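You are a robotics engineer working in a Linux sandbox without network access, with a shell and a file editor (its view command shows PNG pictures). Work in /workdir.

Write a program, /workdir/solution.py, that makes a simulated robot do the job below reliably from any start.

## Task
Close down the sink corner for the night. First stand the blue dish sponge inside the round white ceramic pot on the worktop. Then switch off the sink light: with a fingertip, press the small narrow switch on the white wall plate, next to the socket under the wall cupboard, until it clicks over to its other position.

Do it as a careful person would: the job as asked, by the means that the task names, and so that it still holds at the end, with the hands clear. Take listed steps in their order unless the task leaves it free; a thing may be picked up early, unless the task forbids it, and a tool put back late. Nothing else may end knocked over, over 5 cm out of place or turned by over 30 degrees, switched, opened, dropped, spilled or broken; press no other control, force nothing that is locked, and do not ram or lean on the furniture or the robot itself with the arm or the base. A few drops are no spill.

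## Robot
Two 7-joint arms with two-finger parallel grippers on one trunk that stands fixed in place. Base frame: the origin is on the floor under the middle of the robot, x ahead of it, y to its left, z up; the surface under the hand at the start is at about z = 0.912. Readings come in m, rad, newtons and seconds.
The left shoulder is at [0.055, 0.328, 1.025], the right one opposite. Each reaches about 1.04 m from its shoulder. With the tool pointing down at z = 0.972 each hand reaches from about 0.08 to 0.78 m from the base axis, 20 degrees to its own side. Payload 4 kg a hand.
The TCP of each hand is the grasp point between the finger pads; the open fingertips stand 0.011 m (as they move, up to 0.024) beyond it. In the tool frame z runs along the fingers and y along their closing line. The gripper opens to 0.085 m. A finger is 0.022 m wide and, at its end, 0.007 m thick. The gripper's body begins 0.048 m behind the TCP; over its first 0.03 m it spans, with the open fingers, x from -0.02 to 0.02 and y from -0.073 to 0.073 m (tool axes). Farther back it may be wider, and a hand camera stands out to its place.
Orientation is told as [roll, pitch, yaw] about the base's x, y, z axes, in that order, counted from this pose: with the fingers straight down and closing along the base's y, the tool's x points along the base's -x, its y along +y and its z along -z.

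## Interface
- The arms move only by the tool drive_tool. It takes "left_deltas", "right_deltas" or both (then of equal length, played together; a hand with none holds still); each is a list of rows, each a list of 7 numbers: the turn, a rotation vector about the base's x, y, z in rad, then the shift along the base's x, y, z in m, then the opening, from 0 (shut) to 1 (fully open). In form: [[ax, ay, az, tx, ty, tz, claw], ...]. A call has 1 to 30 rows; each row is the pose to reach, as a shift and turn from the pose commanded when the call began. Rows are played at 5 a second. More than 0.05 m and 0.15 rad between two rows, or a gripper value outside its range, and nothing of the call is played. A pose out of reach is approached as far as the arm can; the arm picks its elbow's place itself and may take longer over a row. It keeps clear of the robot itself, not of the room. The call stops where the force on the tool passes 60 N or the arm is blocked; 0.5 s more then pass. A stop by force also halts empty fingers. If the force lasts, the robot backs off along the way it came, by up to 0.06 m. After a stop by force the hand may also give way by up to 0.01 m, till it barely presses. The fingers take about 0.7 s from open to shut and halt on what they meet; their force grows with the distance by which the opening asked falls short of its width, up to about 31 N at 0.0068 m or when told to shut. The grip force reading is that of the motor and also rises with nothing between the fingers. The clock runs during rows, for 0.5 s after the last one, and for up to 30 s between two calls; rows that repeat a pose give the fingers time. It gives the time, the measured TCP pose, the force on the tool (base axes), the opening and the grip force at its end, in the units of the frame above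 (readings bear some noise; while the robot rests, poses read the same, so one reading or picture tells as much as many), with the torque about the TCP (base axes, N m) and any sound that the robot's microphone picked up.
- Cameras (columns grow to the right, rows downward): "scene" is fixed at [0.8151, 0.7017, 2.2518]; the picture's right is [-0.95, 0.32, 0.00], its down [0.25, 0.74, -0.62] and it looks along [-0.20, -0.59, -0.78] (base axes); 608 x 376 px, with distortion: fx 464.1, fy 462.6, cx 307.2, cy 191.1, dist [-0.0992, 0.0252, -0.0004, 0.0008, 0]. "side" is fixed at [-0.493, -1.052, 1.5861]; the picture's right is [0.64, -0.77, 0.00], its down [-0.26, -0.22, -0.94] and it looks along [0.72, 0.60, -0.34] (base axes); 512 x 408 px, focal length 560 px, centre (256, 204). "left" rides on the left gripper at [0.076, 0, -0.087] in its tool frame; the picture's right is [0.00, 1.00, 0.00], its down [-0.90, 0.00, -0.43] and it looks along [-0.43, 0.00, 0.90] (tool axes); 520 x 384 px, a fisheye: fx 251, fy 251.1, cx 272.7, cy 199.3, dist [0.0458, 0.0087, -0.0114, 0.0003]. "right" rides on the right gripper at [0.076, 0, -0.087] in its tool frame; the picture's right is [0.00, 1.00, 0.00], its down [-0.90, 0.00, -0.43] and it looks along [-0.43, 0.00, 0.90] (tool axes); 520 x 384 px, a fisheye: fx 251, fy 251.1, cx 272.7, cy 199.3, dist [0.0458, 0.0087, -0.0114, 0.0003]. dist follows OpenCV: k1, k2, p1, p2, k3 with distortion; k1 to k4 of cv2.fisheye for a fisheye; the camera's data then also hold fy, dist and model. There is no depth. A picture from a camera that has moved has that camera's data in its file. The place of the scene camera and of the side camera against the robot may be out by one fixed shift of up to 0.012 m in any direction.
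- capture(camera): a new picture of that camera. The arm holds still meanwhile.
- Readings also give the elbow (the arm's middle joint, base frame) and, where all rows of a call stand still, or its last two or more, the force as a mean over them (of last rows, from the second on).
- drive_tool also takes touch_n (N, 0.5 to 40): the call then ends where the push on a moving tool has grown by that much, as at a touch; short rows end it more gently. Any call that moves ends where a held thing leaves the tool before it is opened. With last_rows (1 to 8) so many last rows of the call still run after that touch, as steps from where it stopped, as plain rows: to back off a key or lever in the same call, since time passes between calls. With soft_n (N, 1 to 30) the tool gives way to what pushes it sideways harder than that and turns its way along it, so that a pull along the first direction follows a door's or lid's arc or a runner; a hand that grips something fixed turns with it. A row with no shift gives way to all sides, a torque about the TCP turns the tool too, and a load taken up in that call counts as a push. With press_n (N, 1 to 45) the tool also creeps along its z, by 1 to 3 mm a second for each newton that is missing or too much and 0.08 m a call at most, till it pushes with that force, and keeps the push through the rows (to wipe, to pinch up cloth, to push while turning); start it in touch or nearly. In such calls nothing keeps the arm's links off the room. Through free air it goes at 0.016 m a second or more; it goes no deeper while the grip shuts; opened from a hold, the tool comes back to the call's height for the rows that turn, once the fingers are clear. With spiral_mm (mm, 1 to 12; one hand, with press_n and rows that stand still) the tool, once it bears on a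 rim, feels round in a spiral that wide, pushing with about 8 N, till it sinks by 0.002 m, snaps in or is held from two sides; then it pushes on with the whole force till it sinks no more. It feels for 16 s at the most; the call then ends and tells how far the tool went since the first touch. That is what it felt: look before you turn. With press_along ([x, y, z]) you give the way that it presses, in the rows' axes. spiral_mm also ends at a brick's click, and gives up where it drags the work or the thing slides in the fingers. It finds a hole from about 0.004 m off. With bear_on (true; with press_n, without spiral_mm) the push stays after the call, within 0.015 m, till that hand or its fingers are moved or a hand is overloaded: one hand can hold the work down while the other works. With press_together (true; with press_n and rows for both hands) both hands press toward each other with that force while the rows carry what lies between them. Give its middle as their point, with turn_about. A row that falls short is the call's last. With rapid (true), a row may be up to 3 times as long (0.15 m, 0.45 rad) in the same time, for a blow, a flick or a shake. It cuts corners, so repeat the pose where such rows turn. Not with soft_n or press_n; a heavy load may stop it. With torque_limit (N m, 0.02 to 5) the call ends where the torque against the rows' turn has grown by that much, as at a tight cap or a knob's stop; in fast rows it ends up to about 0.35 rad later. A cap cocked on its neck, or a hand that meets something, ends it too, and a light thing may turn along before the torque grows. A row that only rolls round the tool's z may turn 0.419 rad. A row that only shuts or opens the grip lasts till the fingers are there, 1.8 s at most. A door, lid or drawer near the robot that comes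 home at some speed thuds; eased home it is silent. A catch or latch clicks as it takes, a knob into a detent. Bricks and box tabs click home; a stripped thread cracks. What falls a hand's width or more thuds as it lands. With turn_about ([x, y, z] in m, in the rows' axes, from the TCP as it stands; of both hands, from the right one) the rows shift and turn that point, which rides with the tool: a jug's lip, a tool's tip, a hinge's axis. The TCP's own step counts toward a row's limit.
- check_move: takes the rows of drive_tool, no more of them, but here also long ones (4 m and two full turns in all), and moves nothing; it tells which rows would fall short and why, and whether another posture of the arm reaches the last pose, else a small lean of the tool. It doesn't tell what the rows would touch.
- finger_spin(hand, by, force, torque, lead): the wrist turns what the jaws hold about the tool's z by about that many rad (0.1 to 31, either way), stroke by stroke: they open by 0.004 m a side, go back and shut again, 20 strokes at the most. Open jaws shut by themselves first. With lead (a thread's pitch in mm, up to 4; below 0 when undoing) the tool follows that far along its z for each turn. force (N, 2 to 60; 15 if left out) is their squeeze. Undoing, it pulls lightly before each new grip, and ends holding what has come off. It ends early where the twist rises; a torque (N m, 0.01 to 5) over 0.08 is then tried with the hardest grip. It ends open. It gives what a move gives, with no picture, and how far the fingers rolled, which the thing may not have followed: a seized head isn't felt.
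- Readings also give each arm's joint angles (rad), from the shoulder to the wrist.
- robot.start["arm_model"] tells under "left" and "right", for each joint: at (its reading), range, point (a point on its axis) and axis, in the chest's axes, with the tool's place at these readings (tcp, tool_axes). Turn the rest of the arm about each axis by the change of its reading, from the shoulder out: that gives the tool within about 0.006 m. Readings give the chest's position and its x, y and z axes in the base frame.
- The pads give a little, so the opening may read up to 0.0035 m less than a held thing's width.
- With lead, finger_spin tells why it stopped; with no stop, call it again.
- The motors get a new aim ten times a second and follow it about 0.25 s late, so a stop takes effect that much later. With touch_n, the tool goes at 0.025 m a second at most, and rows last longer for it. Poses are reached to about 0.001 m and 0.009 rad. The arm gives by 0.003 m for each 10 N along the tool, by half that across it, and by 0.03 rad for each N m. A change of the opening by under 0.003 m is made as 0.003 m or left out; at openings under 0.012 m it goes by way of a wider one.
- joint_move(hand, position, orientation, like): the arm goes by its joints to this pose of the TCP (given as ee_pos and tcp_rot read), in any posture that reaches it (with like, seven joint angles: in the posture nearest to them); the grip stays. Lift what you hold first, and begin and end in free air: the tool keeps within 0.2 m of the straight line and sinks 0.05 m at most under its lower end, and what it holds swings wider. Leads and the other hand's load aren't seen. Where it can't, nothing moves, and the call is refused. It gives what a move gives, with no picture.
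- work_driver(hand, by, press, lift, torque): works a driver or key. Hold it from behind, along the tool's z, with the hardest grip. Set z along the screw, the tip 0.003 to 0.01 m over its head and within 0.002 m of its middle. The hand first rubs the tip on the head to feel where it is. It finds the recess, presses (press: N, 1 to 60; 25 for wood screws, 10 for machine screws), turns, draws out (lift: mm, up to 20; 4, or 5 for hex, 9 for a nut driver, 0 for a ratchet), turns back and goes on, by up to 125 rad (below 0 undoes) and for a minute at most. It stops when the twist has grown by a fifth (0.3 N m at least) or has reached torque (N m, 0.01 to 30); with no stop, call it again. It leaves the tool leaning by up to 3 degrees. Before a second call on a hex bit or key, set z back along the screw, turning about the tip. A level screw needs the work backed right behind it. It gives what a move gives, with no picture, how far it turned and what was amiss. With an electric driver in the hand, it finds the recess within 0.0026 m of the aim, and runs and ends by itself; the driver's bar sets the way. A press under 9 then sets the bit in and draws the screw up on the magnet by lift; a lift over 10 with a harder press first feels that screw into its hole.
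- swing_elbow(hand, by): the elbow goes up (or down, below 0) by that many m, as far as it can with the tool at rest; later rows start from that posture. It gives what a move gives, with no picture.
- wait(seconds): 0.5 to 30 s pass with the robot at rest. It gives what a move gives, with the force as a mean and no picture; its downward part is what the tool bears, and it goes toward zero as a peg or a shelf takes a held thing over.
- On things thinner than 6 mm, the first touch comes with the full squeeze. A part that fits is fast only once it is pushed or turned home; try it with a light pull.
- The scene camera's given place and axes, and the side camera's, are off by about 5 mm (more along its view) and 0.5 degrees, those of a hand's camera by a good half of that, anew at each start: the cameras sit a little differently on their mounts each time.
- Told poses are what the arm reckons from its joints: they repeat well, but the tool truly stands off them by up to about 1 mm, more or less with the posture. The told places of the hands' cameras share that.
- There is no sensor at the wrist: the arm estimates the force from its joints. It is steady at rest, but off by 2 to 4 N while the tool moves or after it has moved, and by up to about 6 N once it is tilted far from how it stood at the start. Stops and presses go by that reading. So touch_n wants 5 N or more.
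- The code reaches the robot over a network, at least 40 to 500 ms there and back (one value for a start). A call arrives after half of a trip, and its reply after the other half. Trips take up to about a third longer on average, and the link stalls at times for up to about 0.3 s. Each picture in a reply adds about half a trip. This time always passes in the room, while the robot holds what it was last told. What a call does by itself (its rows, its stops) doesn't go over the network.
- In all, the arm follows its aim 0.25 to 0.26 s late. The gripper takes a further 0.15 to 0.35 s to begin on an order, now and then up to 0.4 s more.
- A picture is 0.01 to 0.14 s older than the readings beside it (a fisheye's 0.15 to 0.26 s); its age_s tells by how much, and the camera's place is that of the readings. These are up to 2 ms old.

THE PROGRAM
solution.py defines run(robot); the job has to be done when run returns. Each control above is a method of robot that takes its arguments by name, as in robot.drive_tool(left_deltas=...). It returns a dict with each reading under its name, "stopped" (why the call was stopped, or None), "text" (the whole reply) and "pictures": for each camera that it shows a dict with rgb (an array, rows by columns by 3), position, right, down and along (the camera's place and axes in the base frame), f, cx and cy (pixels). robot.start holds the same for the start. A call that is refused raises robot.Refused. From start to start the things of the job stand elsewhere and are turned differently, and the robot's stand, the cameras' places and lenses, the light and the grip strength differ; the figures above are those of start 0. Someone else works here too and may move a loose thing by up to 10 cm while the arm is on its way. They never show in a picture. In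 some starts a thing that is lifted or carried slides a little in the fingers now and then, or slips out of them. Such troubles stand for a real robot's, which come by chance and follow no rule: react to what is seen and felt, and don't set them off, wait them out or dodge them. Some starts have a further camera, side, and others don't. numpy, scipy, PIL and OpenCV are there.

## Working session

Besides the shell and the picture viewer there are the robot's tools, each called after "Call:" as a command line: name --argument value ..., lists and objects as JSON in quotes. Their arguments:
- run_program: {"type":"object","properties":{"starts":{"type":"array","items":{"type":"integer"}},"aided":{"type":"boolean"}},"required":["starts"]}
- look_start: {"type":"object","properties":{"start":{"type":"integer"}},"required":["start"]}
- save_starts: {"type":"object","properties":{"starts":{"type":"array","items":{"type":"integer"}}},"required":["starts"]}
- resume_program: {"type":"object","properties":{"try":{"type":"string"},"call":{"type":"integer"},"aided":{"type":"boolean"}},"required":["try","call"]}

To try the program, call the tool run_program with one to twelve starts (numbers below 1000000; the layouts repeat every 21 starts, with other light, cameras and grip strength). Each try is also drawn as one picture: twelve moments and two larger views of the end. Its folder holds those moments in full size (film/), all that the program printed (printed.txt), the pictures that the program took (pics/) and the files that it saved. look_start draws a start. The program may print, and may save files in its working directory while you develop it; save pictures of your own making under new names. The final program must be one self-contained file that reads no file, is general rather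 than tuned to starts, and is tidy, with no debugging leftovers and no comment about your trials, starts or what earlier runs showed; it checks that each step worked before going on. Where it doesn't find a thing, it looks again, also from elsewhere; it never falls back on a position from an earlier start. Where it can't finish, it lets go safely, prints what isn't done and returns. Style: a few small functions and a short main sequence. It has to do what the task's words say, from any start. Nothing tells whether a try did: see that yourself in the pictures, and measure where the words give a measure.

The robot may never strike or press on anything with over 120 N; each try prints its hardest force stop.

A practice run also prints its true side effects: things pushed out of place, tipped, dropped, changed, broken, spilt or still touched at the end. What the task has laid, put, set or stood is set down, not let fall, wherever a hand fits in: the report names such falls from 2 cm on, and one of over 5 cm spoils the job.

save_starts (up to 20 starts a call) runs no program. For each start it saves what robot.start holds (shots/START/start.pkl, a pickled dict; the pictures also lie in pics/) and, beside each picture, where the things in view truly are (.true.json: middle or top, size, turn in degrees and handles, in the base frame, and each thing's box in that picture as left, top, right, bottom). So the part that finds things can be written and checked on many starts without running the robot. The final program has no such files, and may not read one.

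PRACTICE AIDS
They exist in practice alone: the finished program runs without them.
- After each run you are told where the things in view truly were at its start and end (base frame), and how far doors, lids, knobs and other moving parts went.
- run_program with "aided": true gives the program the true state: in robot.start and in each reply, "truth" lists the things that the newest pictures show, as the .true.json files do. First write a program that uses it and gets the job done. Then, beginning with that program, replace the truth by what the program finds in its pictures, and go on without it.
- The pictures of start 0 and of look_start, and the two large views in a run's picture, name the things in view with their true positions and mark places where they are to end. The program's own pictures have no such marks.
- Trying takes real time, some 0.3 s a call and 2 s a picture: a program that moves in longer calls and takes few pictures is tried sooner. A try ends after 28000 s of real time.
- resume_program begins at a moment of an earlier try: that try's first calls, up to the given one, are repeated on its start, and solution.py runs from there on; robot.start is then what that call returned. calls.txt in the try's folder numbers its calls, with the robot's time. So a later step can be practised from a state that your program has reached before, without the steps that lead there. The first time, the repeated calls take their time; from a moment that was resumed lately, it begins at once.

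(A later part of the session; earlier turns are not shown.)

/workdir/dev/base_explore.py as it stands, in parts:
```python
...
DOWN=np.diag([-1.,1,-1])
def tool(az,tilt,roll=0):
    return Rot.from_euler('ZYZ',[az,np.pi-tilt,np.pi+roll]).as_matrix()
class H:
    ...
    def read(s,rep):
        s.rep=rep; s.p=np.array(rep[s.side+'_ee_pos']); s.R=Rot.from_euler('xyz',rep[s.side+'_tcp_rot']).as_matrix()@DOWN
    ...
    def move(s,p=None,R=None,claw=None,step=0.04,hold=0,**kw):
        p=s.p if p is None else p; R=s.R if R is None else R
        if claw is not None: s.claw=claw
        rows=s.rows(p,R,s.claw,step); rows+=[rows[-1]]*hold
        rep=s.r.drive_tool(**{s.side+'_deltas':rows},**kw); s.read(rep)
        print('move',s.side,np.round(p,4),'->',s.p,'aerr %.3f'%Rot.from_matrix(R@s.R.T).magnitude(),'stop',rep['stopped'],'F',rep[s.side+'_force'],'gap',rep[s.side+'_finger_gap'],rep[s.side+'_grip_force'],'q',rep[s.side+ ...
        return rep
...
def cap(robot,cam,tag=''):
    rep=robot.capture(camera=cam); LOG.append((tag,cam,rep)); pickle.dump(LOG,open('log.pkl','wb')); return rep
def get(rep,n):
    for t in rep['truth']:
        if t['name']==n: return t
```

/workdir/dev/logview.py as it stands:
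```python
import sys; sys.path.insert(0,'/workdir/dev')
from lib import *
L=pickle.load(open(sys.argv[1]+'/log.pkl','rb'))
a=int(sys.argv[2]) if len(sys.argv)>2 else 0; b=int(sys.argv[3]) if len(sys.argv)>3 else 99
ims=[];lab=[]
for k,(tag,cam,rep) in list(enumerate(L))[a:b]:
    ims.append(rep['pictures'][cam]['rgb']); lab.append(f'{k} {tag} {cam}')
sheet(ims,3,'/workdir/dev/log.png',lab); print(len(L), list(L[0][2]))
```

View /workdir/dev/m.png

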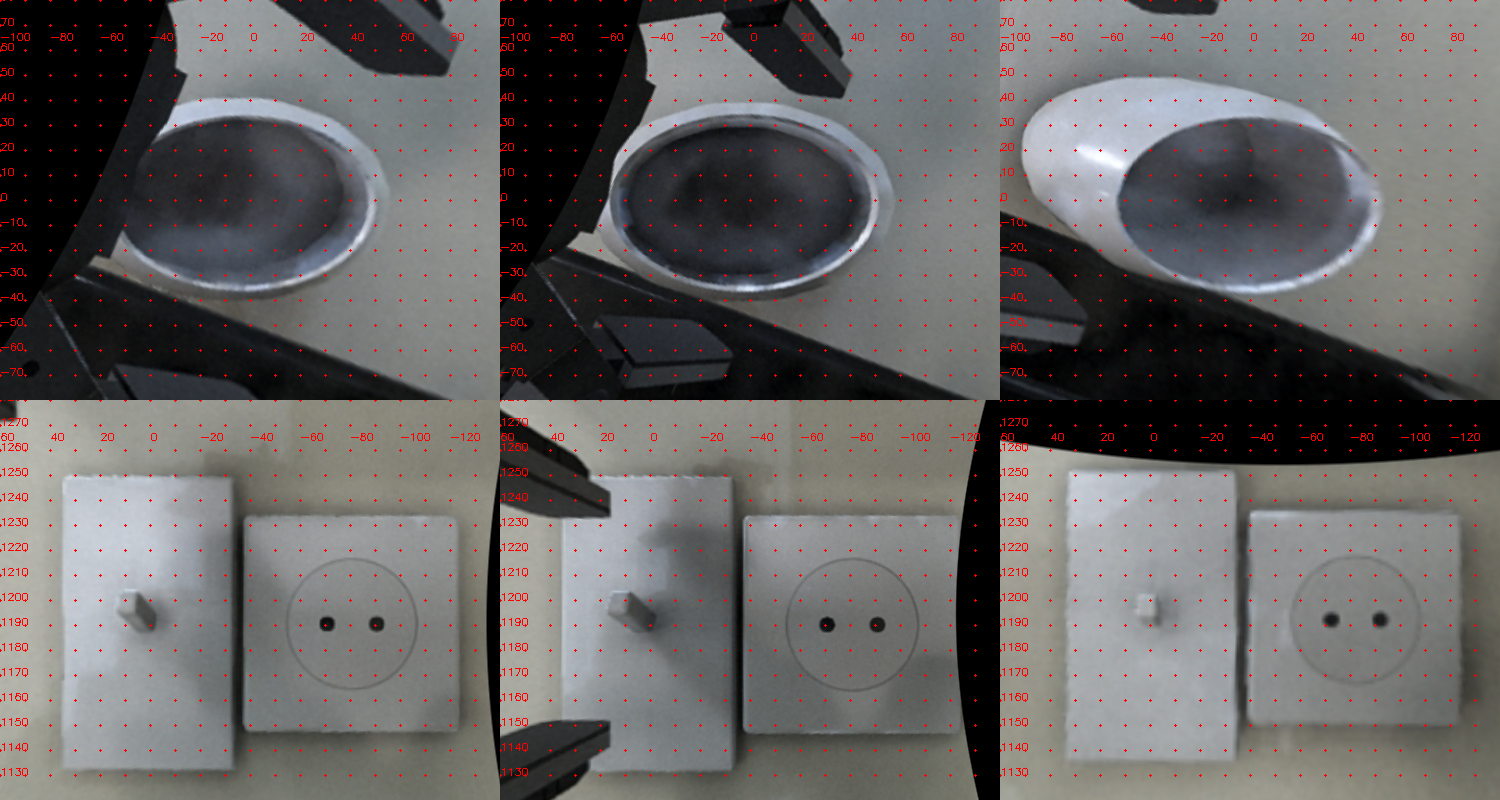

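View /workdir/dev/g.png

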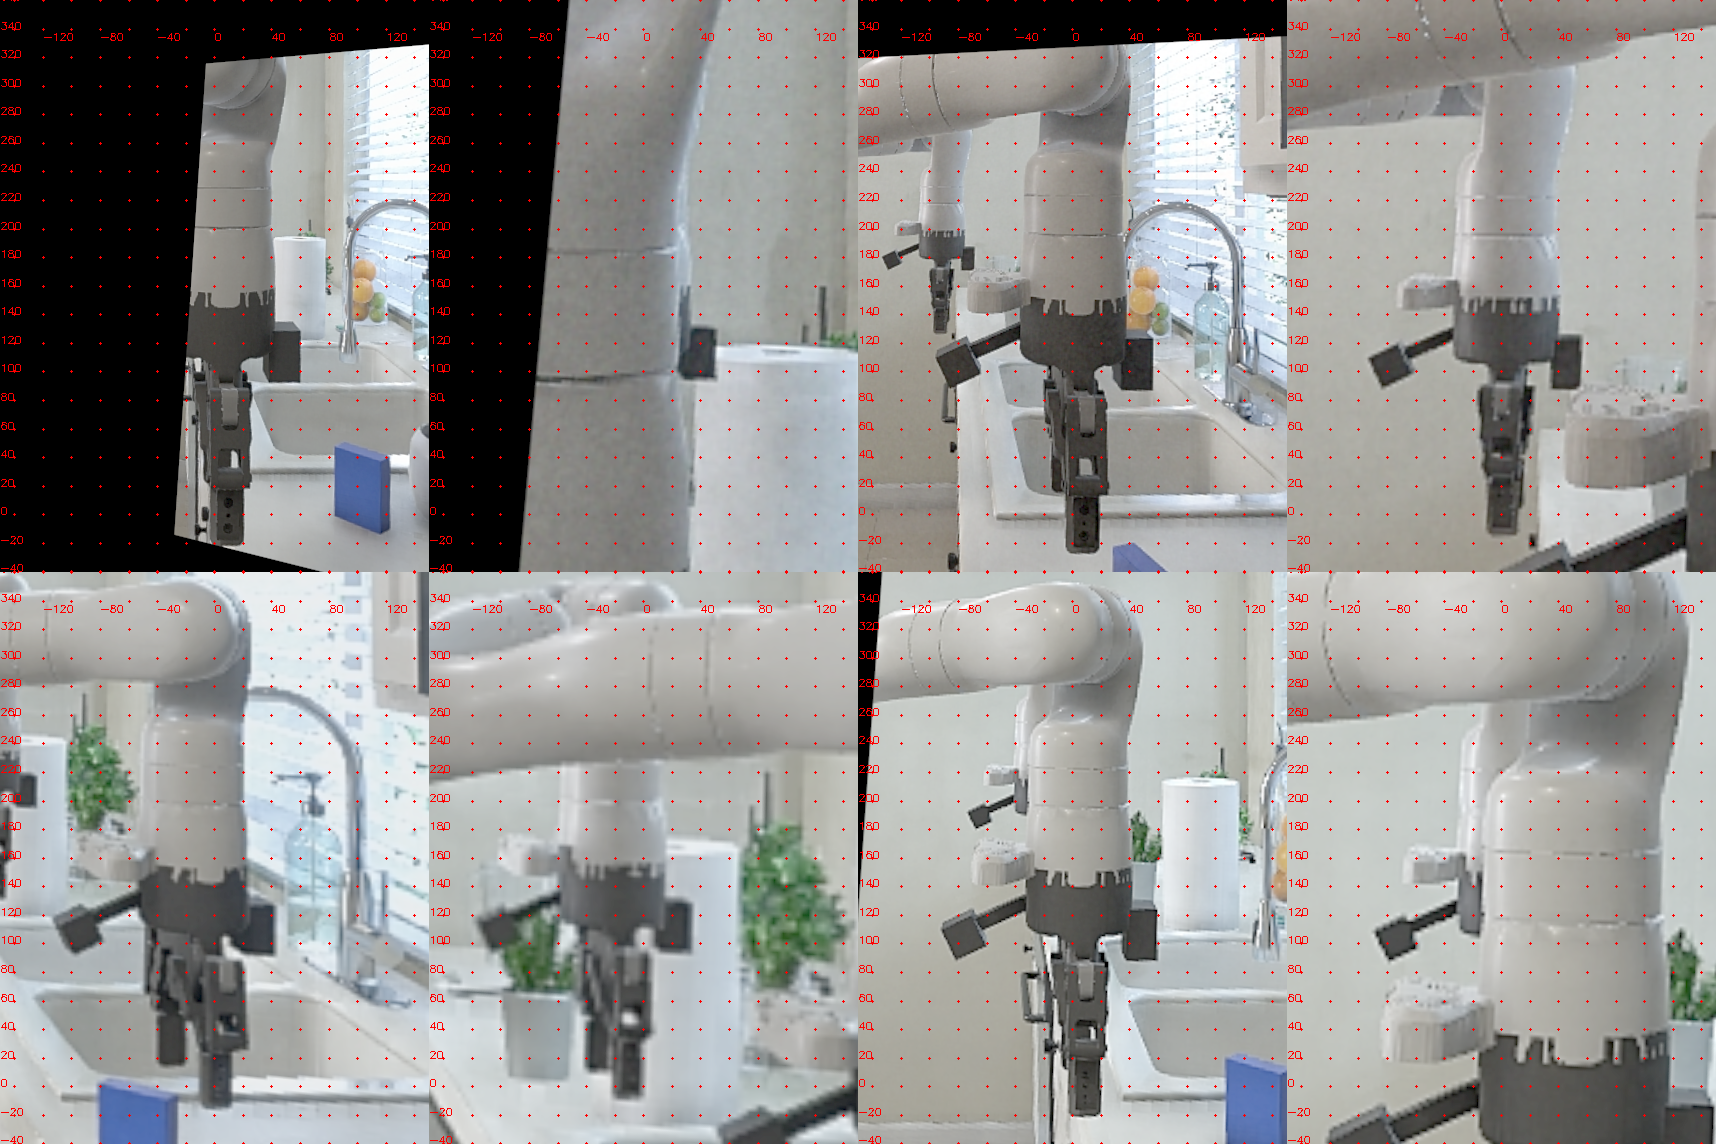

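```bash
cd /workdir; cat >> dev/base_explore.py <<'E'
class Kin:
    def __init__(s,robot,side):
        m=robot.start['arm_model'][side]; c=np.array(robot.start['chest position'])
        s.at=np.array(m['at']); s.pt=np.array(m['point'])+c; s.ax=np.array(m['axis']); s.ax/=np.linalg.norm(s.ax,axis=1)[:,None]
        s.tcp=np.array(m['tcp'])+c; s.R0=np.array(m['tool_axes']).T; s.lo,s.hi=np.array(m['range']).T
    def fk(s,q):
        R=np.eye(3); t=np.zeros(3); P=[];A=[]
        for i in range(7):
            P.append(R@s.pt[i]+t); A.append(R@s.ax[i]); Ri=Rot.from_rotvec(s.ax[i]*(q[i]-s.at[i])).as_matrix()
            t=t+R@(s.pt[i]-Ri@s.pt[i]); R=R@Ri
        return np.array(P),np.array(A),R@s.tcp+t,R@s.R0
    def ik(s,q,p,R,n=60):
        q=np.array(q,float)
        for _ in range(n):
            P,A,t,Rc=s.fk(q); e=np.r_[p-t,Rot.from_matrix(R@Rc.T).as_rotvec()]
            J=np.c_[np.cross(A,t-P),A].T; d=J.T@np.linalg.solve(J@J.T+1e-4*np.eye(6),e)
            q=np.clip(q+d*min(1,0.2/np.abs(d).max()),s.lo,s.hi)
        return q,np.abs(e).max()
def jmove(h,p,R,like):
    t0=h.rep['time_s']
    rep=h.r.joint_move(hand=h.side,position=list(map(float,p)),orientation=Rot.from_matrix(R@DOWN).as_euler('xyz').tolist(),like=list(map(float,like)))
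    h.read(rep); print('jmove',np.round(p,4),'->',h.p,'dt',rep['time_s']-t0,'like',np.round(like,3),'q',rep[h.side+'_joint angles'],rep['stopped']); return rep
def Q(h): return np.array(h.rep[h.side+'_joint angles'])
E
cat dev/base_explore.py > solution.py; cat >> solution.py <<'E'
def run(robot):
    h=H(robot,'right'); k=Kin(robot,'right')
    pot=np.array([0.587,-0.51,1.016]); sp=np.array([0.49,-0.313,1.004]); az=np.arctan2(0.0615,0.0185); th=np.radians(35)
    def mv(p,R=None,**kw):
        R=h.R if R is None else R
        q,e=k.ik(Q(h),np.array(p),R); r=h.move(p,R,**kw); print('   predicted',q.round(3)); return r
    q=Q(h); q[6]+=np.pi
    R=tool(0,np.radians(45)); p=np.array([0.38,-0.36,1.14]); q,e=k.ik(q,p,R); print(e); r=jmove(h,p,R,q); print(r['text']); cap(robot,'right','survey')
    R=tool(az,th); mv(sp+[0,0,0.08]-0.03*R[:,2],R); cap(robot,'right','pre')
    mv(sp+[0,0,0.03]-0.03*R[:,2],R,claw=0.6); cap(robot,'right','pre2')
    mv(sp-[0,0,0.002],R); cap(robot,'right','at')
    for c in (0.35,0.28,0.2,0.1,0):
        h.move(claw=c); 
        if c in(0.2,0): cap(robot,'right',f'c{c}')
    cap(robot,'side')
    mv(sp+[0,0,0.03],R); r=cap(robot,'right','lift'); print(get(r,'dish sponge'))
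    R=tool(np.radians(23),th); d=np.array([np.cos(0.4),np.sin(0.4),0])
    mv(pot+[0,0,0.11]-0.11*d,R); r=cap(robot,'right','look'); print(get(r,'dish sponge'))
    mv(pot+[0,0,0.11],R); r=cap(robot,'right','over'); print(get(r,'dish sponge')); cap(robot,'side')
    mv(pot+[0,0,0.04],R); r=cap(robot,'right','in'); print(get(r,'dish sponge'))
    for z in (0.03,0.02,0.012,0.006,0.0):
        r=h.move(pot+[0,0,z],R,touch_n=6,step=0.003); r=cap(robot,'right','in%g'%z); print(get(r,'dish sponge'),get(r,'sponge pot'))
    cap(robot,'side')
    h.move(claw=0.4); r=cap(robot,'right','rel'); print(get(r,'dish sponge'))
    mv(pot+[0,0,0.07]-0.05*d,R); r=cap(robot,'right','up'); print(get(r,'dish sponge'))
    sw=np.array([0.872,-0.35,1.193]); R=tool(0.04,np.radians(85)); n=np.array([1,0.04,0])
    mv([0.5,-0.4,1.17],tool(0.04,np.radians(70)),claw=0)
    mv(sw-0.2*n,R); cap(robot,'right','sw')
    mv(sw-0.08*n+[0,0,-0.02],R); cap(robot,'right','sw')
    mv(sw-0.04*n+[0,0,0.035],R); cap(robot,'right','sw')
    r=h.move(sw-0.01*n+[0,0,0.035],R,touch_n=6,step=0.002); print(r['text']); cap(robot,'right','touch')
    p=h.p.copy(); r=h.move(p-0.004*n,R); p=p-0.004*n
    for z in (0.022,0.019,0.016,0.013,0.010,0.007):
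        r=h.move([p[0],p[1],sw[2]+z],R,hold=2); print([l for l in r['text'].split('\n') if not l.startswith(('left','right_','chest'))], get(r,'sink light switch')['now'], r['right_wrist_torque'])
    cap(robot,'right','pressed'); cap(robot,'side')
    mv(sw-0.08*n+[0,0,-0.02],R); cap(robot,'right','sw'); cap(robot,'scene')
E
```

```text
(no output)
```

Call:
run_program --starts '[12]' --aided true

```text
start 12: the program ran to its end; ended at 83 s after 61 calls; force stops 0; side effects: none; picture: runs/005_start12/film.png
truly, at the start (base frame, m): dish sponge middle [0.49, -0.313, 0.958]; sink light switch middle [0.863, -0.35, 1.197], turned to 25.0 degrees (shut -25.0, open 25.0); faucet spout middle [0.629, 0.348, 1.171], turned to 0.0 degrees (shut -10.0, open 85.0); sponge pot middle [0.587, -0.51, 0.964], turned 23.0 degrees; faucet lever middle [0.754, 0.213, 0.996], turned to 0.0 degrees (shut 0.0, open 50.0); dish soap bottle middle [0.758, 0.482, 1.03], turned -88.0 degrees
truly, at the end (base frame, m): dish sponge middle [0.591, -0.513, 0.994]; sink light switch middle [0.863, -0.35, 1.188], turned to -25.0 degrees (shut -25.0, open 25.0); faucet spout middle [0.629, 0.348, 1.171], turned to 0.0 degrees (shut -10.0, open 85.0); sponge pot middle [0.587, -0.51, 0.964], turned 23.0 degrees; dish soap pump middle [0.748, 0.481, 1.17], slid to -0.0 (shut 0.0, open 0.016); dish soap bottle middle [0.758, 0.482, 1.03], turned -88.0 degrees
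truly, parts that move: sink light switch turns from -25 (shut) to 25 (open) degrees: 25 at the start, -25 to 25 on the way, -25 at the end; faucet spout turns from -10 (shut) to 85 (open) degrees: 0 at the start, 0 to 0 on the way, 0 at the end; faucet lever turns from 0 (shut) to 50 (open) degrees: 0 at the start, 0 to 0 on the way, 0 at the end; dish soap pump slides from 0 (shut) to 16 (open) mm: -0 at the start, -0 to -0 on the way, -0 at the end
 hand): the force on the tool changed by as much as was asked; the commanded pose now lies on the row's line, as far along as the tool got
move right [ 0.843  -0.3509  1.2276] -> [ 0.8433 -0.351   1.2282] aerr 0.009 stop None F [0.8, -1.5, 2.0] gap 0.0 27.6 q [0.161, 0.49, 0.347, 1.562, -2.667, 0.436, 2.557] elb [0.259, -0.3039, 1.3948] []
move right [ 0.843  -0.3509  1.215 ] -> [ 0.8425 -0.3512  1.2169] aerr 0.007 stop None F [1.5, 0.2, 4.7] gap 0.0 27.0 q [0.168, 0.51, 0.368, 1.59, -2.688, 0.497, 2.573] elb [0.2651, -0.301, 1.391] []
['time_s: 71.8', "right joints allow a turn about the tool's z of: [6.283, -2.793]"] 23.6 [0.03, 0.46, -0.06]
move right [ 0.843  -0.3509  1.212 ] -> [ 0.8419 -0.3511  1.2158] aerr 0.009 stop None F [-1.1, -0.6, 8.0] gap 0.0 26.5 q [0.171, 0.511, 0.374, 1.595, -2.695, 0.504, 2.576] elb [0.2662, -0.3001, 1.3911] []
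['time_s: 73.2', "right joints allow a turn about the tool's z of: [6.283, -2.793]"] 20.2 [0.07, 0.46, -0.01]
move right [ 0.843  -0.3509  1.209 ] -> [ 0.8429 -0.3509  1.208 ] aerr 0.003 stop None F [-0.8, -3.1, 6.3] gap 0.0 26.8 q [0.175, 0.52, 0.377, 1.6, -2.697, 0.508, 2.576] elb [0.269, -0.299, 1.389] []
['time_s: 74.7', "right joints allow a turn about the tool's z of: [6.283, -2.793]", 'heard: click'] -25.0 [0.06, 0.51, 0.4]
move right [ 0.843  -0.3509  1.206 ] -> [ 0.8429 -0.3507  1.2079] aerr 0.008 stop None F [-3.8, -3.7, 8.2] gap 0.0 27.0 q [0.19, 0.522, 0.393, 1.604, -2.724, 0.508, 2.59] elb [0.2691, -0.2959, 1.3881] []
['time_s: 76.2', "right joints allow a turn about the tool's z of: [6.283, -2.793]"] -25.0 [0.05, 0.47, 0.3]
move right [ 0.843  -0.3509  1.203 ] -> [ 0.8428 -0.3509  1.2077] aerr 0.009 stop None F [-2.7, -1.1, 11.3] gap 0.0 26.9 q [0.18, 0.525, 0.386, 1.606, -2.707, 0.529, 2.583] elb [0.2712, -0.298, 1.3881] []
['time_s: 77.6', "right joints allow a turn about the tool's z of: [6.283, -2.793]"] -25.0 [0.1, 0.2, 0.01]
move right [ 0.843  -0.3509  1.2   ] -> [ 0.8428 -0.3508  1.2076] aerr 0.013 stop None F [-2.8, -2.8, 17.6] gap 0.0 26.5 q [0.19, 0.527, 0.398, 1.609, -2.724, 0.531, 2.59] elb [0.271, -0.2951, 1.3871] []
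['time_s: 79.1', "right joints allow a turn about the tool's z of: [6.283, -2.793]"] -25.0 [0.0, 0.15, 0.42]
move right [ 0.792  -0.3532  1.173 ] -> [ 0.794  -0.3527  1.1543] aerr 0.030 stop None F [1.9, -0.7, 0.8] gap 0.0 27.7 q [0.272, 0.506, 0.511, 1.833, -2.744, 0.688, 2.611] elb [0.2611, -0.2799, 1.391] []
   predicted [ 0.227  0.474  0.441  1.828 -2.782  0.678  2.675]
```

```bash
cd /workdir; ls runs; cut -c1-330 runs/005_start12/printed.txt | grep -v '^left_\|^right_\|^chest'; python3 dev/logview.py runs/005_start12 0 12; cp dev/log.png dev/logA.png; python3 dev/logview.py runs/005_start12 15 30
```

```text
002_start1
004_start12
005_start12
3.5307239229191486e-16
jmove [ 0.38 -0.36  1.14] -> [ 0.3797 -0.3603  1.14  ] dt 11.4 like [-1.192 -0.59  -0.325  2.18  -0.867  1.099  1.113] q [-1.107, -0.572, -0.3, 2.176, -0.826, 1.054, 1.056] None
time_s: 11.4
move right [ 0.485  -0.3295  1.1086] -> [ 0.4857 -0.3291  1.1081] aerr 0.006 stop None F [-0.3, -1.6, 0.6] gap 0.0853 0.1 q [-0.73, 0.278, -0.4, 1.539, -0.513, 1.401, 1.728] elb [0.1399, -0.41, 1.4299] []
   predicted [-0.726  0.278 -0.396  1.536 -0.512  1.406  1.721]
move right [ 0.485  -0.3295  1.0586] -> [ 0.4845 -0.3291  1.0587] aerr 0.006 stop None F [0.0, -3.3, 2.1] gap 0.0513 0.0 q [-0.73, 0.311, -0.398, 1.66, -0.52, 1.269, 1.805] elb [0.1501, -0.419, 1.426] []
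   predicted [-0.728  0.316 -0.399  1.654 -0.514  1.271  1.796]
move right [ 0.49  -0.313  1.002] -> [ 0.4903 -0.3133  1.0026] aerr 0.005 stop None F [-1.1, -0.8, 1.7] gap 0.0513 0.1 q [-0.714, 0.386, -0.445, 1.766, -0.511, 1.091, 1.833] elb [0.1741, -0.4371, 1.4163] []
   predicted [-0.689  0.377 -0.409  1.772 -0.528  1.092  1.849]
move right [ 0.4903 -0.3133  1.0026] -> [ 0.4901 -0.3135  1.0031] aerr 0.002 stop None F [-1.0, -0.8, 1.8] gap 0.0304 0.1 q [-0.716, 0.384, -0.445, 1.766, -0.511, 1.091, 1.831] elb [0.1729, -0.436, 1.4159] []
move right [ 0.4901 -0.3135  1.0031] -> [ 0.4901 -0.3135  1.0031] aerr 0.000 stop None F [-1.0, -0.8, 1.8] gap 0.0244 0.2 q [-0.716, 0.384, -0.445, 1.766, -0.511, 1.091, 1.831] elb [0.1729, -0.436, 1.4159] []
move right [ 0.4901 -0.3135  1.0031] -> [ 0.4901 -0.3135  1.0031] aerr 0.000 stop None F [-1.0, -0.9, 1.9] gap 0.0183 3.8 q [-0.716, 0.384, -0.445, 1.766, -0.511, 1.091, 1.831] elb [0.1729, -0.436, 1.4159] []
move right [ 0.4901 -0.3135  1.0031] -> [ 0.49   -0.3136  1.0025] aerr 0.000 stop None F [-0.2, -0.9, 1.8] gap 0.0096 11.8 q [-0.716, 0.384, -0.445, 1.768, -0.511, 1.089, 1.833] elb [0.1729, -0.436, 1.4159] []
move right [ 0.49   -0.3136  1.0025] -> [ 0.49   -0.3137  1.0029] aerr 0.000 stop None F [-0.2, -0.8, 1.7] gap 0.0072 20.2 q [-0.716, 0.384, -0.445, 1.766, -0.511, 1.091, 1.833] elb [0.1729, -0.436, 1.4159] []
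move right [ 0.49  -0.313  1.034] -> [ 0.4896 -0.313   1.0344] aerr 0.003 stop None F [-0.7, -1.8, 1.3] gap 0.0072 20.1 q [-0.717, 0.342, -0.445, 1.709, -0.508, 1.175, 1.784] elb [0.16, -0.4249, 1.4221] []
   predicted [-0.719  0.343 -0.446  1.71  -0.509  1.172  1.788]
{'name': 'dish sponge', 'centre': [0.49, -0.312, 0.989], 'corners': [[0.509, -0.285, 1.002], [0.489, -0.279, 0.956], [0.471, -0.34, 1.021], [0.491, -0.346, 1.024]], 'top_z': 1.036}
move right [ 0.4857 -0.5528  1.126 ] -> [ 0.4865 -0.5523  1.125 ] aerr 0.008 stop None F [0.7, -0.8, 0.0] gap 0.0072 20.3 q [-0.972, 0.211, -0.166, 1.546, -0.572, 1.216, 1.375] elb [0.105, -0.4049, 1.4359] []
   predicted [-0.997  0.209 -0.194  1.55  -0.568  1.209  1.371]
{'name': 'dish sponge', 'centre': [0.487, -0.552, 1.08], 'corners': [[0.52, -0.548, 1.093], [0.512, -0.53, 1.047], [0.454, -0.556, 1.112], [0.462, -0.574, 1.115]], 'top_z': 1.127}
move right [ 0.587 -0.51   1.126] -> [ 0.586  -0.5112  1.1262] aerr 0.007 stop None F [0.5, -0.9, 0.8] gap 0.0072 20.0 q [-0.749, 0.319, -0.204, 1.403, -0.482, 1.098, 1.117] elb [0.152, -0.4229, 1.4249] []
   predicted [-0.757  0.326 -0.22   1.396 -0.475  1.102  1.111]
{'name': 'dish sponge', 'centre': [0.587, -0.511, 1.081], 'corners': [[0.621, -0.507, 1.048], [0.613, -0.489, 1.048], [0.553, -0.514, 1.113], [0.561, -0.533, 1.117]], 'top_z': 1.128}
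move right [ 0.587 -0.51   1.056] -> [ 0.588  -0.5091  1.056 ] aerr 0.007 stop None F [0.4, -1.9, 0.9] gap 0.0072 19.9 q [-0.763, 0.368, -0.225, 1.569, -0.534, 0.913, 1.23] elb [0.1651, -0.4369, 1.418] []
   predicted [-0.763  0.368 -0.225  1.566 -0.529  0.917  1.232]
{'name': 'dish sponge', 'centre': [0.589, -0.508, 1.011], 'corners': [[0.623, -0.505, 0.978], [0.615, -0.487, 0.978], [0.555, -0.512, 1.043], [0.563, -0.531, 1.046]], 'top_z': 1.058}
move right [ 0.587 -0.51   1.046] -> [ 0.5871 -0.5107  1.0467] aerr 0.008 stop None F [-0.8, -0.9, 2.7] gap 0.0072 20.3 q [-0.764, 0.382, -0.227, 1.576, -0.534, 0.906, 1.246] elb [0.1681, -0.4421, 1.416] []
{'name': 'dish sponge', 'centre': [0.588, -0.51, 1.001], 'corners': [[0.621, -0.507, 1.014], [0.613, -0.488, 0.969], [0.555, -0.514, 1.033], [0.563, -0.532, 1.037]], 'top_z': 1.048} {'name': 'sponge pot', 'centre': [0.587, -0.51, 0.964], 'size': [0.14, 0.091, 0.104], 'yaw': 23.0, 'tilt': 0, 'foot_top_z': [0.912, 1.016]}
move right [ 0.587 -0.51   1.036] -> [ 0.5869 -0.5088  1.0361] aerr 0.004 stop None F [-0.5, -2.0, 3.9] gap 0.0072 19.8 q [-0.764, 0.384, -0.232, 1.613, -0.545, 0.86, 1.267] elb [0.169, -0.442, 1.416] []
{'name': 'dish sponge', 'centre': [0.588, -0.509, 0.993], 'corners': [[0.621, -0.505, 1.005], [0.613, -0.487, 1.005], [0.554, -0.512, 1.024], [0.562, -0.531, 1.016]], 'top_z': 1.038} {'name': 'sponge pot', 'centre': [0.587, -0.51, 0.964], 'size': [0.14, 0.091, 0.104], 'yaw': 23.0, 'tilt': 0, 'foot_top_z': [0.912, 1.016]}
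move right [ 0.587 -0.51   1.028] -> [ 0.587  -0.5103  1.0299] aerr 0.006 stop None F [-1.1, -0.6, 2.9] gap 0.0072 20.3 q [-0.77, 0.393, -0.236, 1.623, -0.552, 0.841, 1.283] elb [0.1709, -0.4452, 1.4141] []
{'name': 'dish sponge', 'centre': [0.588, -0.51, 0.989], 'corners': [[0.622, -0.507, 1.0], [0.613, -0.487, 0.959], [0.554, -0.513, 0.959], [0.562, -0.533, 1.012]], 'top_z': 1.032} {'name': 'sponge pot', 'centre': [0.587, -0.51, 0.964], 'size': [0.14, 0.091, 0.104], 'yaw': 23.0, 'tilt': 0, 'foot_top_z': [0.912, 1.016]}
move right [ 0.587 -0.51   1.022] -> [ 0.5877 -0.51    1.0229] aerr 0.002 stop None F [-0.9, -2.3, 6.8] gap 0.0072 19.7 q [-0.771, 0.403, -0.237, 1.63, -0.557, 0.833, 1.292] elb [0.1741, -0.4481, 1.412] []
{'name': 'dish sponge', 'centre': [0.588, -0.509, 0.985], 'corners': [[0.622, -0.506, 0.994], [0.613, -0.486, 0.957], [0.553, -0.513, 0.967], [0.562, -0.532, 0.996]], 'top_z': 1.026} {'name': 'sponge pot', 'centre': [0.587, -0.51, 0.964], 'size': [0.14, 0.091, 0.104], 'yaw': 23.0, 'tilt': 0, 'foot_top_z': [0.912, 1.016]}
move right [ 0.587 -0.51   1.016] -> [ 0.587  -0.5101  1.0172] aerr 0.003 stop None F [0.3, -2.7, 6.5] gap 0.0072 20.2 q [-0.775, 0.408, -0.243, 1.644, -0.565, 0.815, 1.306] elb [0.175, -0.4499, 1.4111] []
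{'name': 'dish sponge', 'centre': [0.587, -0.507, 0.981], 'corners': [[0.621, -0.506, 0.998], [0.61, -0.48, 0.974], [0.55, -0.505, 0.973], [0.562, -0.531, 1.011]], 'top_z': 1.022} {'name': 'sponge pot', 'centre': [0.587, -0.51, 0.964], 'size': [0.14, 0.091, 0.104], 'yaw': 23.0, 'tilt': 0, 'foot_top_z': [0.912, 1.016]}
move right [ 0.587  -0.5101  1.0172] -> [ 0.587  -0.5097  1.0161] aerr 0.002 stop None F [0.5, 0.1, 1.4] gap 0.0339 0.1 q [-0.778, 0.408, -0.244, 1.648, -0.569, 0.812, 1.309] elb [0.174, -0.4508, 1.4109] []
{'name': 'dish sponge', 'centre': [0.591, -0.513, 0.994], 'corners': [[0.624, -0.51, 1.03], [0.616, -0.492, 0.961], [0.557, -0.517, 0.962], [0.565, -0.535, 1.03]], 'top_z': 1.04}
move right [ 0.5409 -0.5295  1.086 ] -> [ 0.5398 -0.53    1.0826] aerr 0.006 stop None F [-0.5, -2.6, 0.7] gap 0.0339 0.1 q [-0.867, 0.29, -0.215, 1.585, -0.55, 1.033, 1.3] elb [0.133, -0.424, 1.428] []
   predicted [-0.869  0.288 -0.218  1.579 -0.55   1.035  1.298]
{'name': 'dish sponge', 'centre': [0.591, -0.513, 0.994], 'corners': [[0.624, -0.51, 1.03], [0.616, -0.492, 0.961], [0.557, -0.517, 0.962], [0.565, -0.535, 1.03]], 'top_z': 1.04}
move right [ 0.5  -0.4   1.17] -> [ 0.4998 -0.3997  1.1698] aerr 0.008 stop None F [1.2, -1.0, 2.1] gap 0.0 27.9 q [-0.911, -0.257, -0.307, 2.334, -1.759, 0.646, 1.981] elb [-0.0111, -0.2479, 1.4309] []
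   predicted [-0.939 -0.253 -0.321  2.331 -1.751  0.664  1.971]
move right [ 0.672 -0.358  1.193] -> [ 0.6719 -0.3591  1.1931] aerr 0.003 stop None F [0.6, -0.5, 0.0] gap 0.0 28.0 q [-0.428, 0.211, -0.337, 2.136, -2.929, 0.679, 3.058] elb [0.1361, -0.371, 1.4369] []
   predicted [-0.402  0.209 -0.312  2.137 -2.934  0.679  3.054]
move right [ 0.792  -0.3532  1.173 ] -> [ 0.7916 -0.3525  1.173 ] aerr 0.004 stop None F [0.6, -0.2, 0.3] gap 0.0 28.2 q [-0.038, 0.454, 0.068, 1.82, -2.897, 0.635, 2.927] elb [0.245, -0.3418, 1.4031] []
   predicted [-0.163  0.46  -0.108  1.813 -2.965  0.615  3.054]
move right [ 0.832  -0.3516  1.228 ] -> [ 0.8327 -0.3521  1.226 ] aerr 0.009 stop None F [1.5, -1.0, 1.7] gap 0.0 27.8 q [0.079, 0.463, 0.222, 1.599, -2.744, 0.433, 2.691] elb [0.2492, -0.321, 1.401] []
   predicted [-0.054  0.46   0.031  1.596 -2.835  0.417  2.857]
move right [ 0.862  -0.3504  1.228 ] -> [ 0.847  -0.3507  1.2276] aerr 0.005 stop stopped in row 10 (right hand): the force on the tool changed by as much as was asked; the commanded pose now lies on the row's line, as far along as the tool got F [1.9, -1.9, 1.9] gap 0.0 27.8 q [0.152, 0.503, 0.342, 1.555, -2.66, 0.454, 2.553] e
time_s: 68.7
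right joints allow a turn about the tool's z of: [6.283, -2.793]
stopped in row 10 (right hand): the force on the tool changed by as much as was asked; the commanded pose now lies on the row's line, as far along as the tool got
move right [ 0.843  -0.3509  1.2276] -> [ 0.8433 -0.351   1.2282] aerr 0.009 stop None F [0.8, -1.5, 2.0] gap 0.0 27.6 q [0.161, 0.49, 0.347, 1.562, -2.667, 0.436, 2.557] elb [0.259, -0.3039, 1.3948] []
move right [ 0.843  -0.3509  1.215 ] -> [ 0.8425 -0.3512  1.2169] aerr 0.007 stop None F [1.5, 0.2, 4.7] gap 0.0 27.0 q [0.168, 0.51, 0.368, 1.59, -2.688, 0.497, 2.573] elb [0.2651, -0.301, 1.391] []
['time_s: 71.8', "right joints allow a turn about the tool's z of: [6.283, -2.793]"] 23.6 [0.03, 0.46, -0.06]
move right [ 0.843  -0.3509  1.212 ] -> [ 0.8419 -0.3511  1.2158] aerr 0.009 stop None F [-1.1, -0.6, 8.0] gap 0.0 26.5 q [0.171, 0.511, 0.374, 1.595, -2.695, 0.504, 2.576] elb [0.2662, -0.3001, 1.3911] []
['time_s: 73.2', "right joints allow a turn about the tool's z of: [6.283, -2.793]"] 20.2 [0.07, 0.46, -0.01]
move right [ 0.843  -0.3509  1.209 ] -> [ 0.8429 -0.3509  1.208 ] aerr 0.003 stop None F [-0.8, -3.1, 6.3] gap 0.0 26.8 q [0.175, 0.52, 0.377, 1.6, -2.697, 0.508, 2.576] elb [0.269, -0.299, 1.389] []
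['time_s: 74.7', "right joints allow a turn about the tool's z of: [6.283, -2.793]", 'heard: click'] -25.0 [0.06, 0.51, 0.4]
move right [ 0.843  -0.3509  1.206 ] -> [ 0.8429 -0.3507  1.2079] aerr 0.008 stop None F [-3.8, -3.7, 8.2] gap 0.0 27.0 q [0.19, 0.522, 0.393, 1.604, -2.724, 0.508, 2.59] elb [0.2691, -0.2959, 1.3881] []
['time_s: 76.2', "right joints allow a turn about the tool's z of: [6.283, -2.793]"] -25.0 [0.05, 0.47, 0.3]
move right [ 0.843  -0.3509  1.203 ] -> [ 0.8428 -0.3509  1.2077] aerr 0.009 stop None F [-2.7, -1.1, 11.3] gap 0.0 26.9 q [0.18, 0.525, 0.386, 1.606, -2.707, 0.529, 2.583] elb [0.2712, -0.298, 1.3881] []
['time_s: 77.6', "right joints allow a turn about the tool's z of: [6.283, -2.793]"] -25.0 [0.1, 0.2, 0.01]
move right [ 0.843  -0.3509  1.2   ] -> [ 0.8428 -0.3508  1.2076] aerr 0.013 stop None F [-2.8, -2.8, 17.6] gap 0.0 26.5 q [0.19, 0.527, 0.398, 1.609, -2.724, 0.531, 2.59] elb [0.271, -0.2951, 1.3871] []
['time_s: 79.1', "right joints allow a turn about the tool's z of: [6.283, -2.793]"] -25.0 [0.0, 0.15, 0.42]
move right [ 0.792  -0.3532  1.173 ] -> [ 0.794  -0.3527  1.1543] aerr 0.030 stop None F [1.9, -0.7, 0.8] gap 0.0 27.7 q [0.272, 0.506, 0.511, 1.833, -2.744, 0.688, 2.611] elb [0.2611, -0.2799, 1.391] []
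   predicted [ 0.227  0.474  0.441  1.828 -2.782  0.678  2.675]
28 ['stopped', 'text', 'taken', 'truth', 'pictures']
28 ['stopped', 'text', 'taken', 'truth', 'pictures']
```

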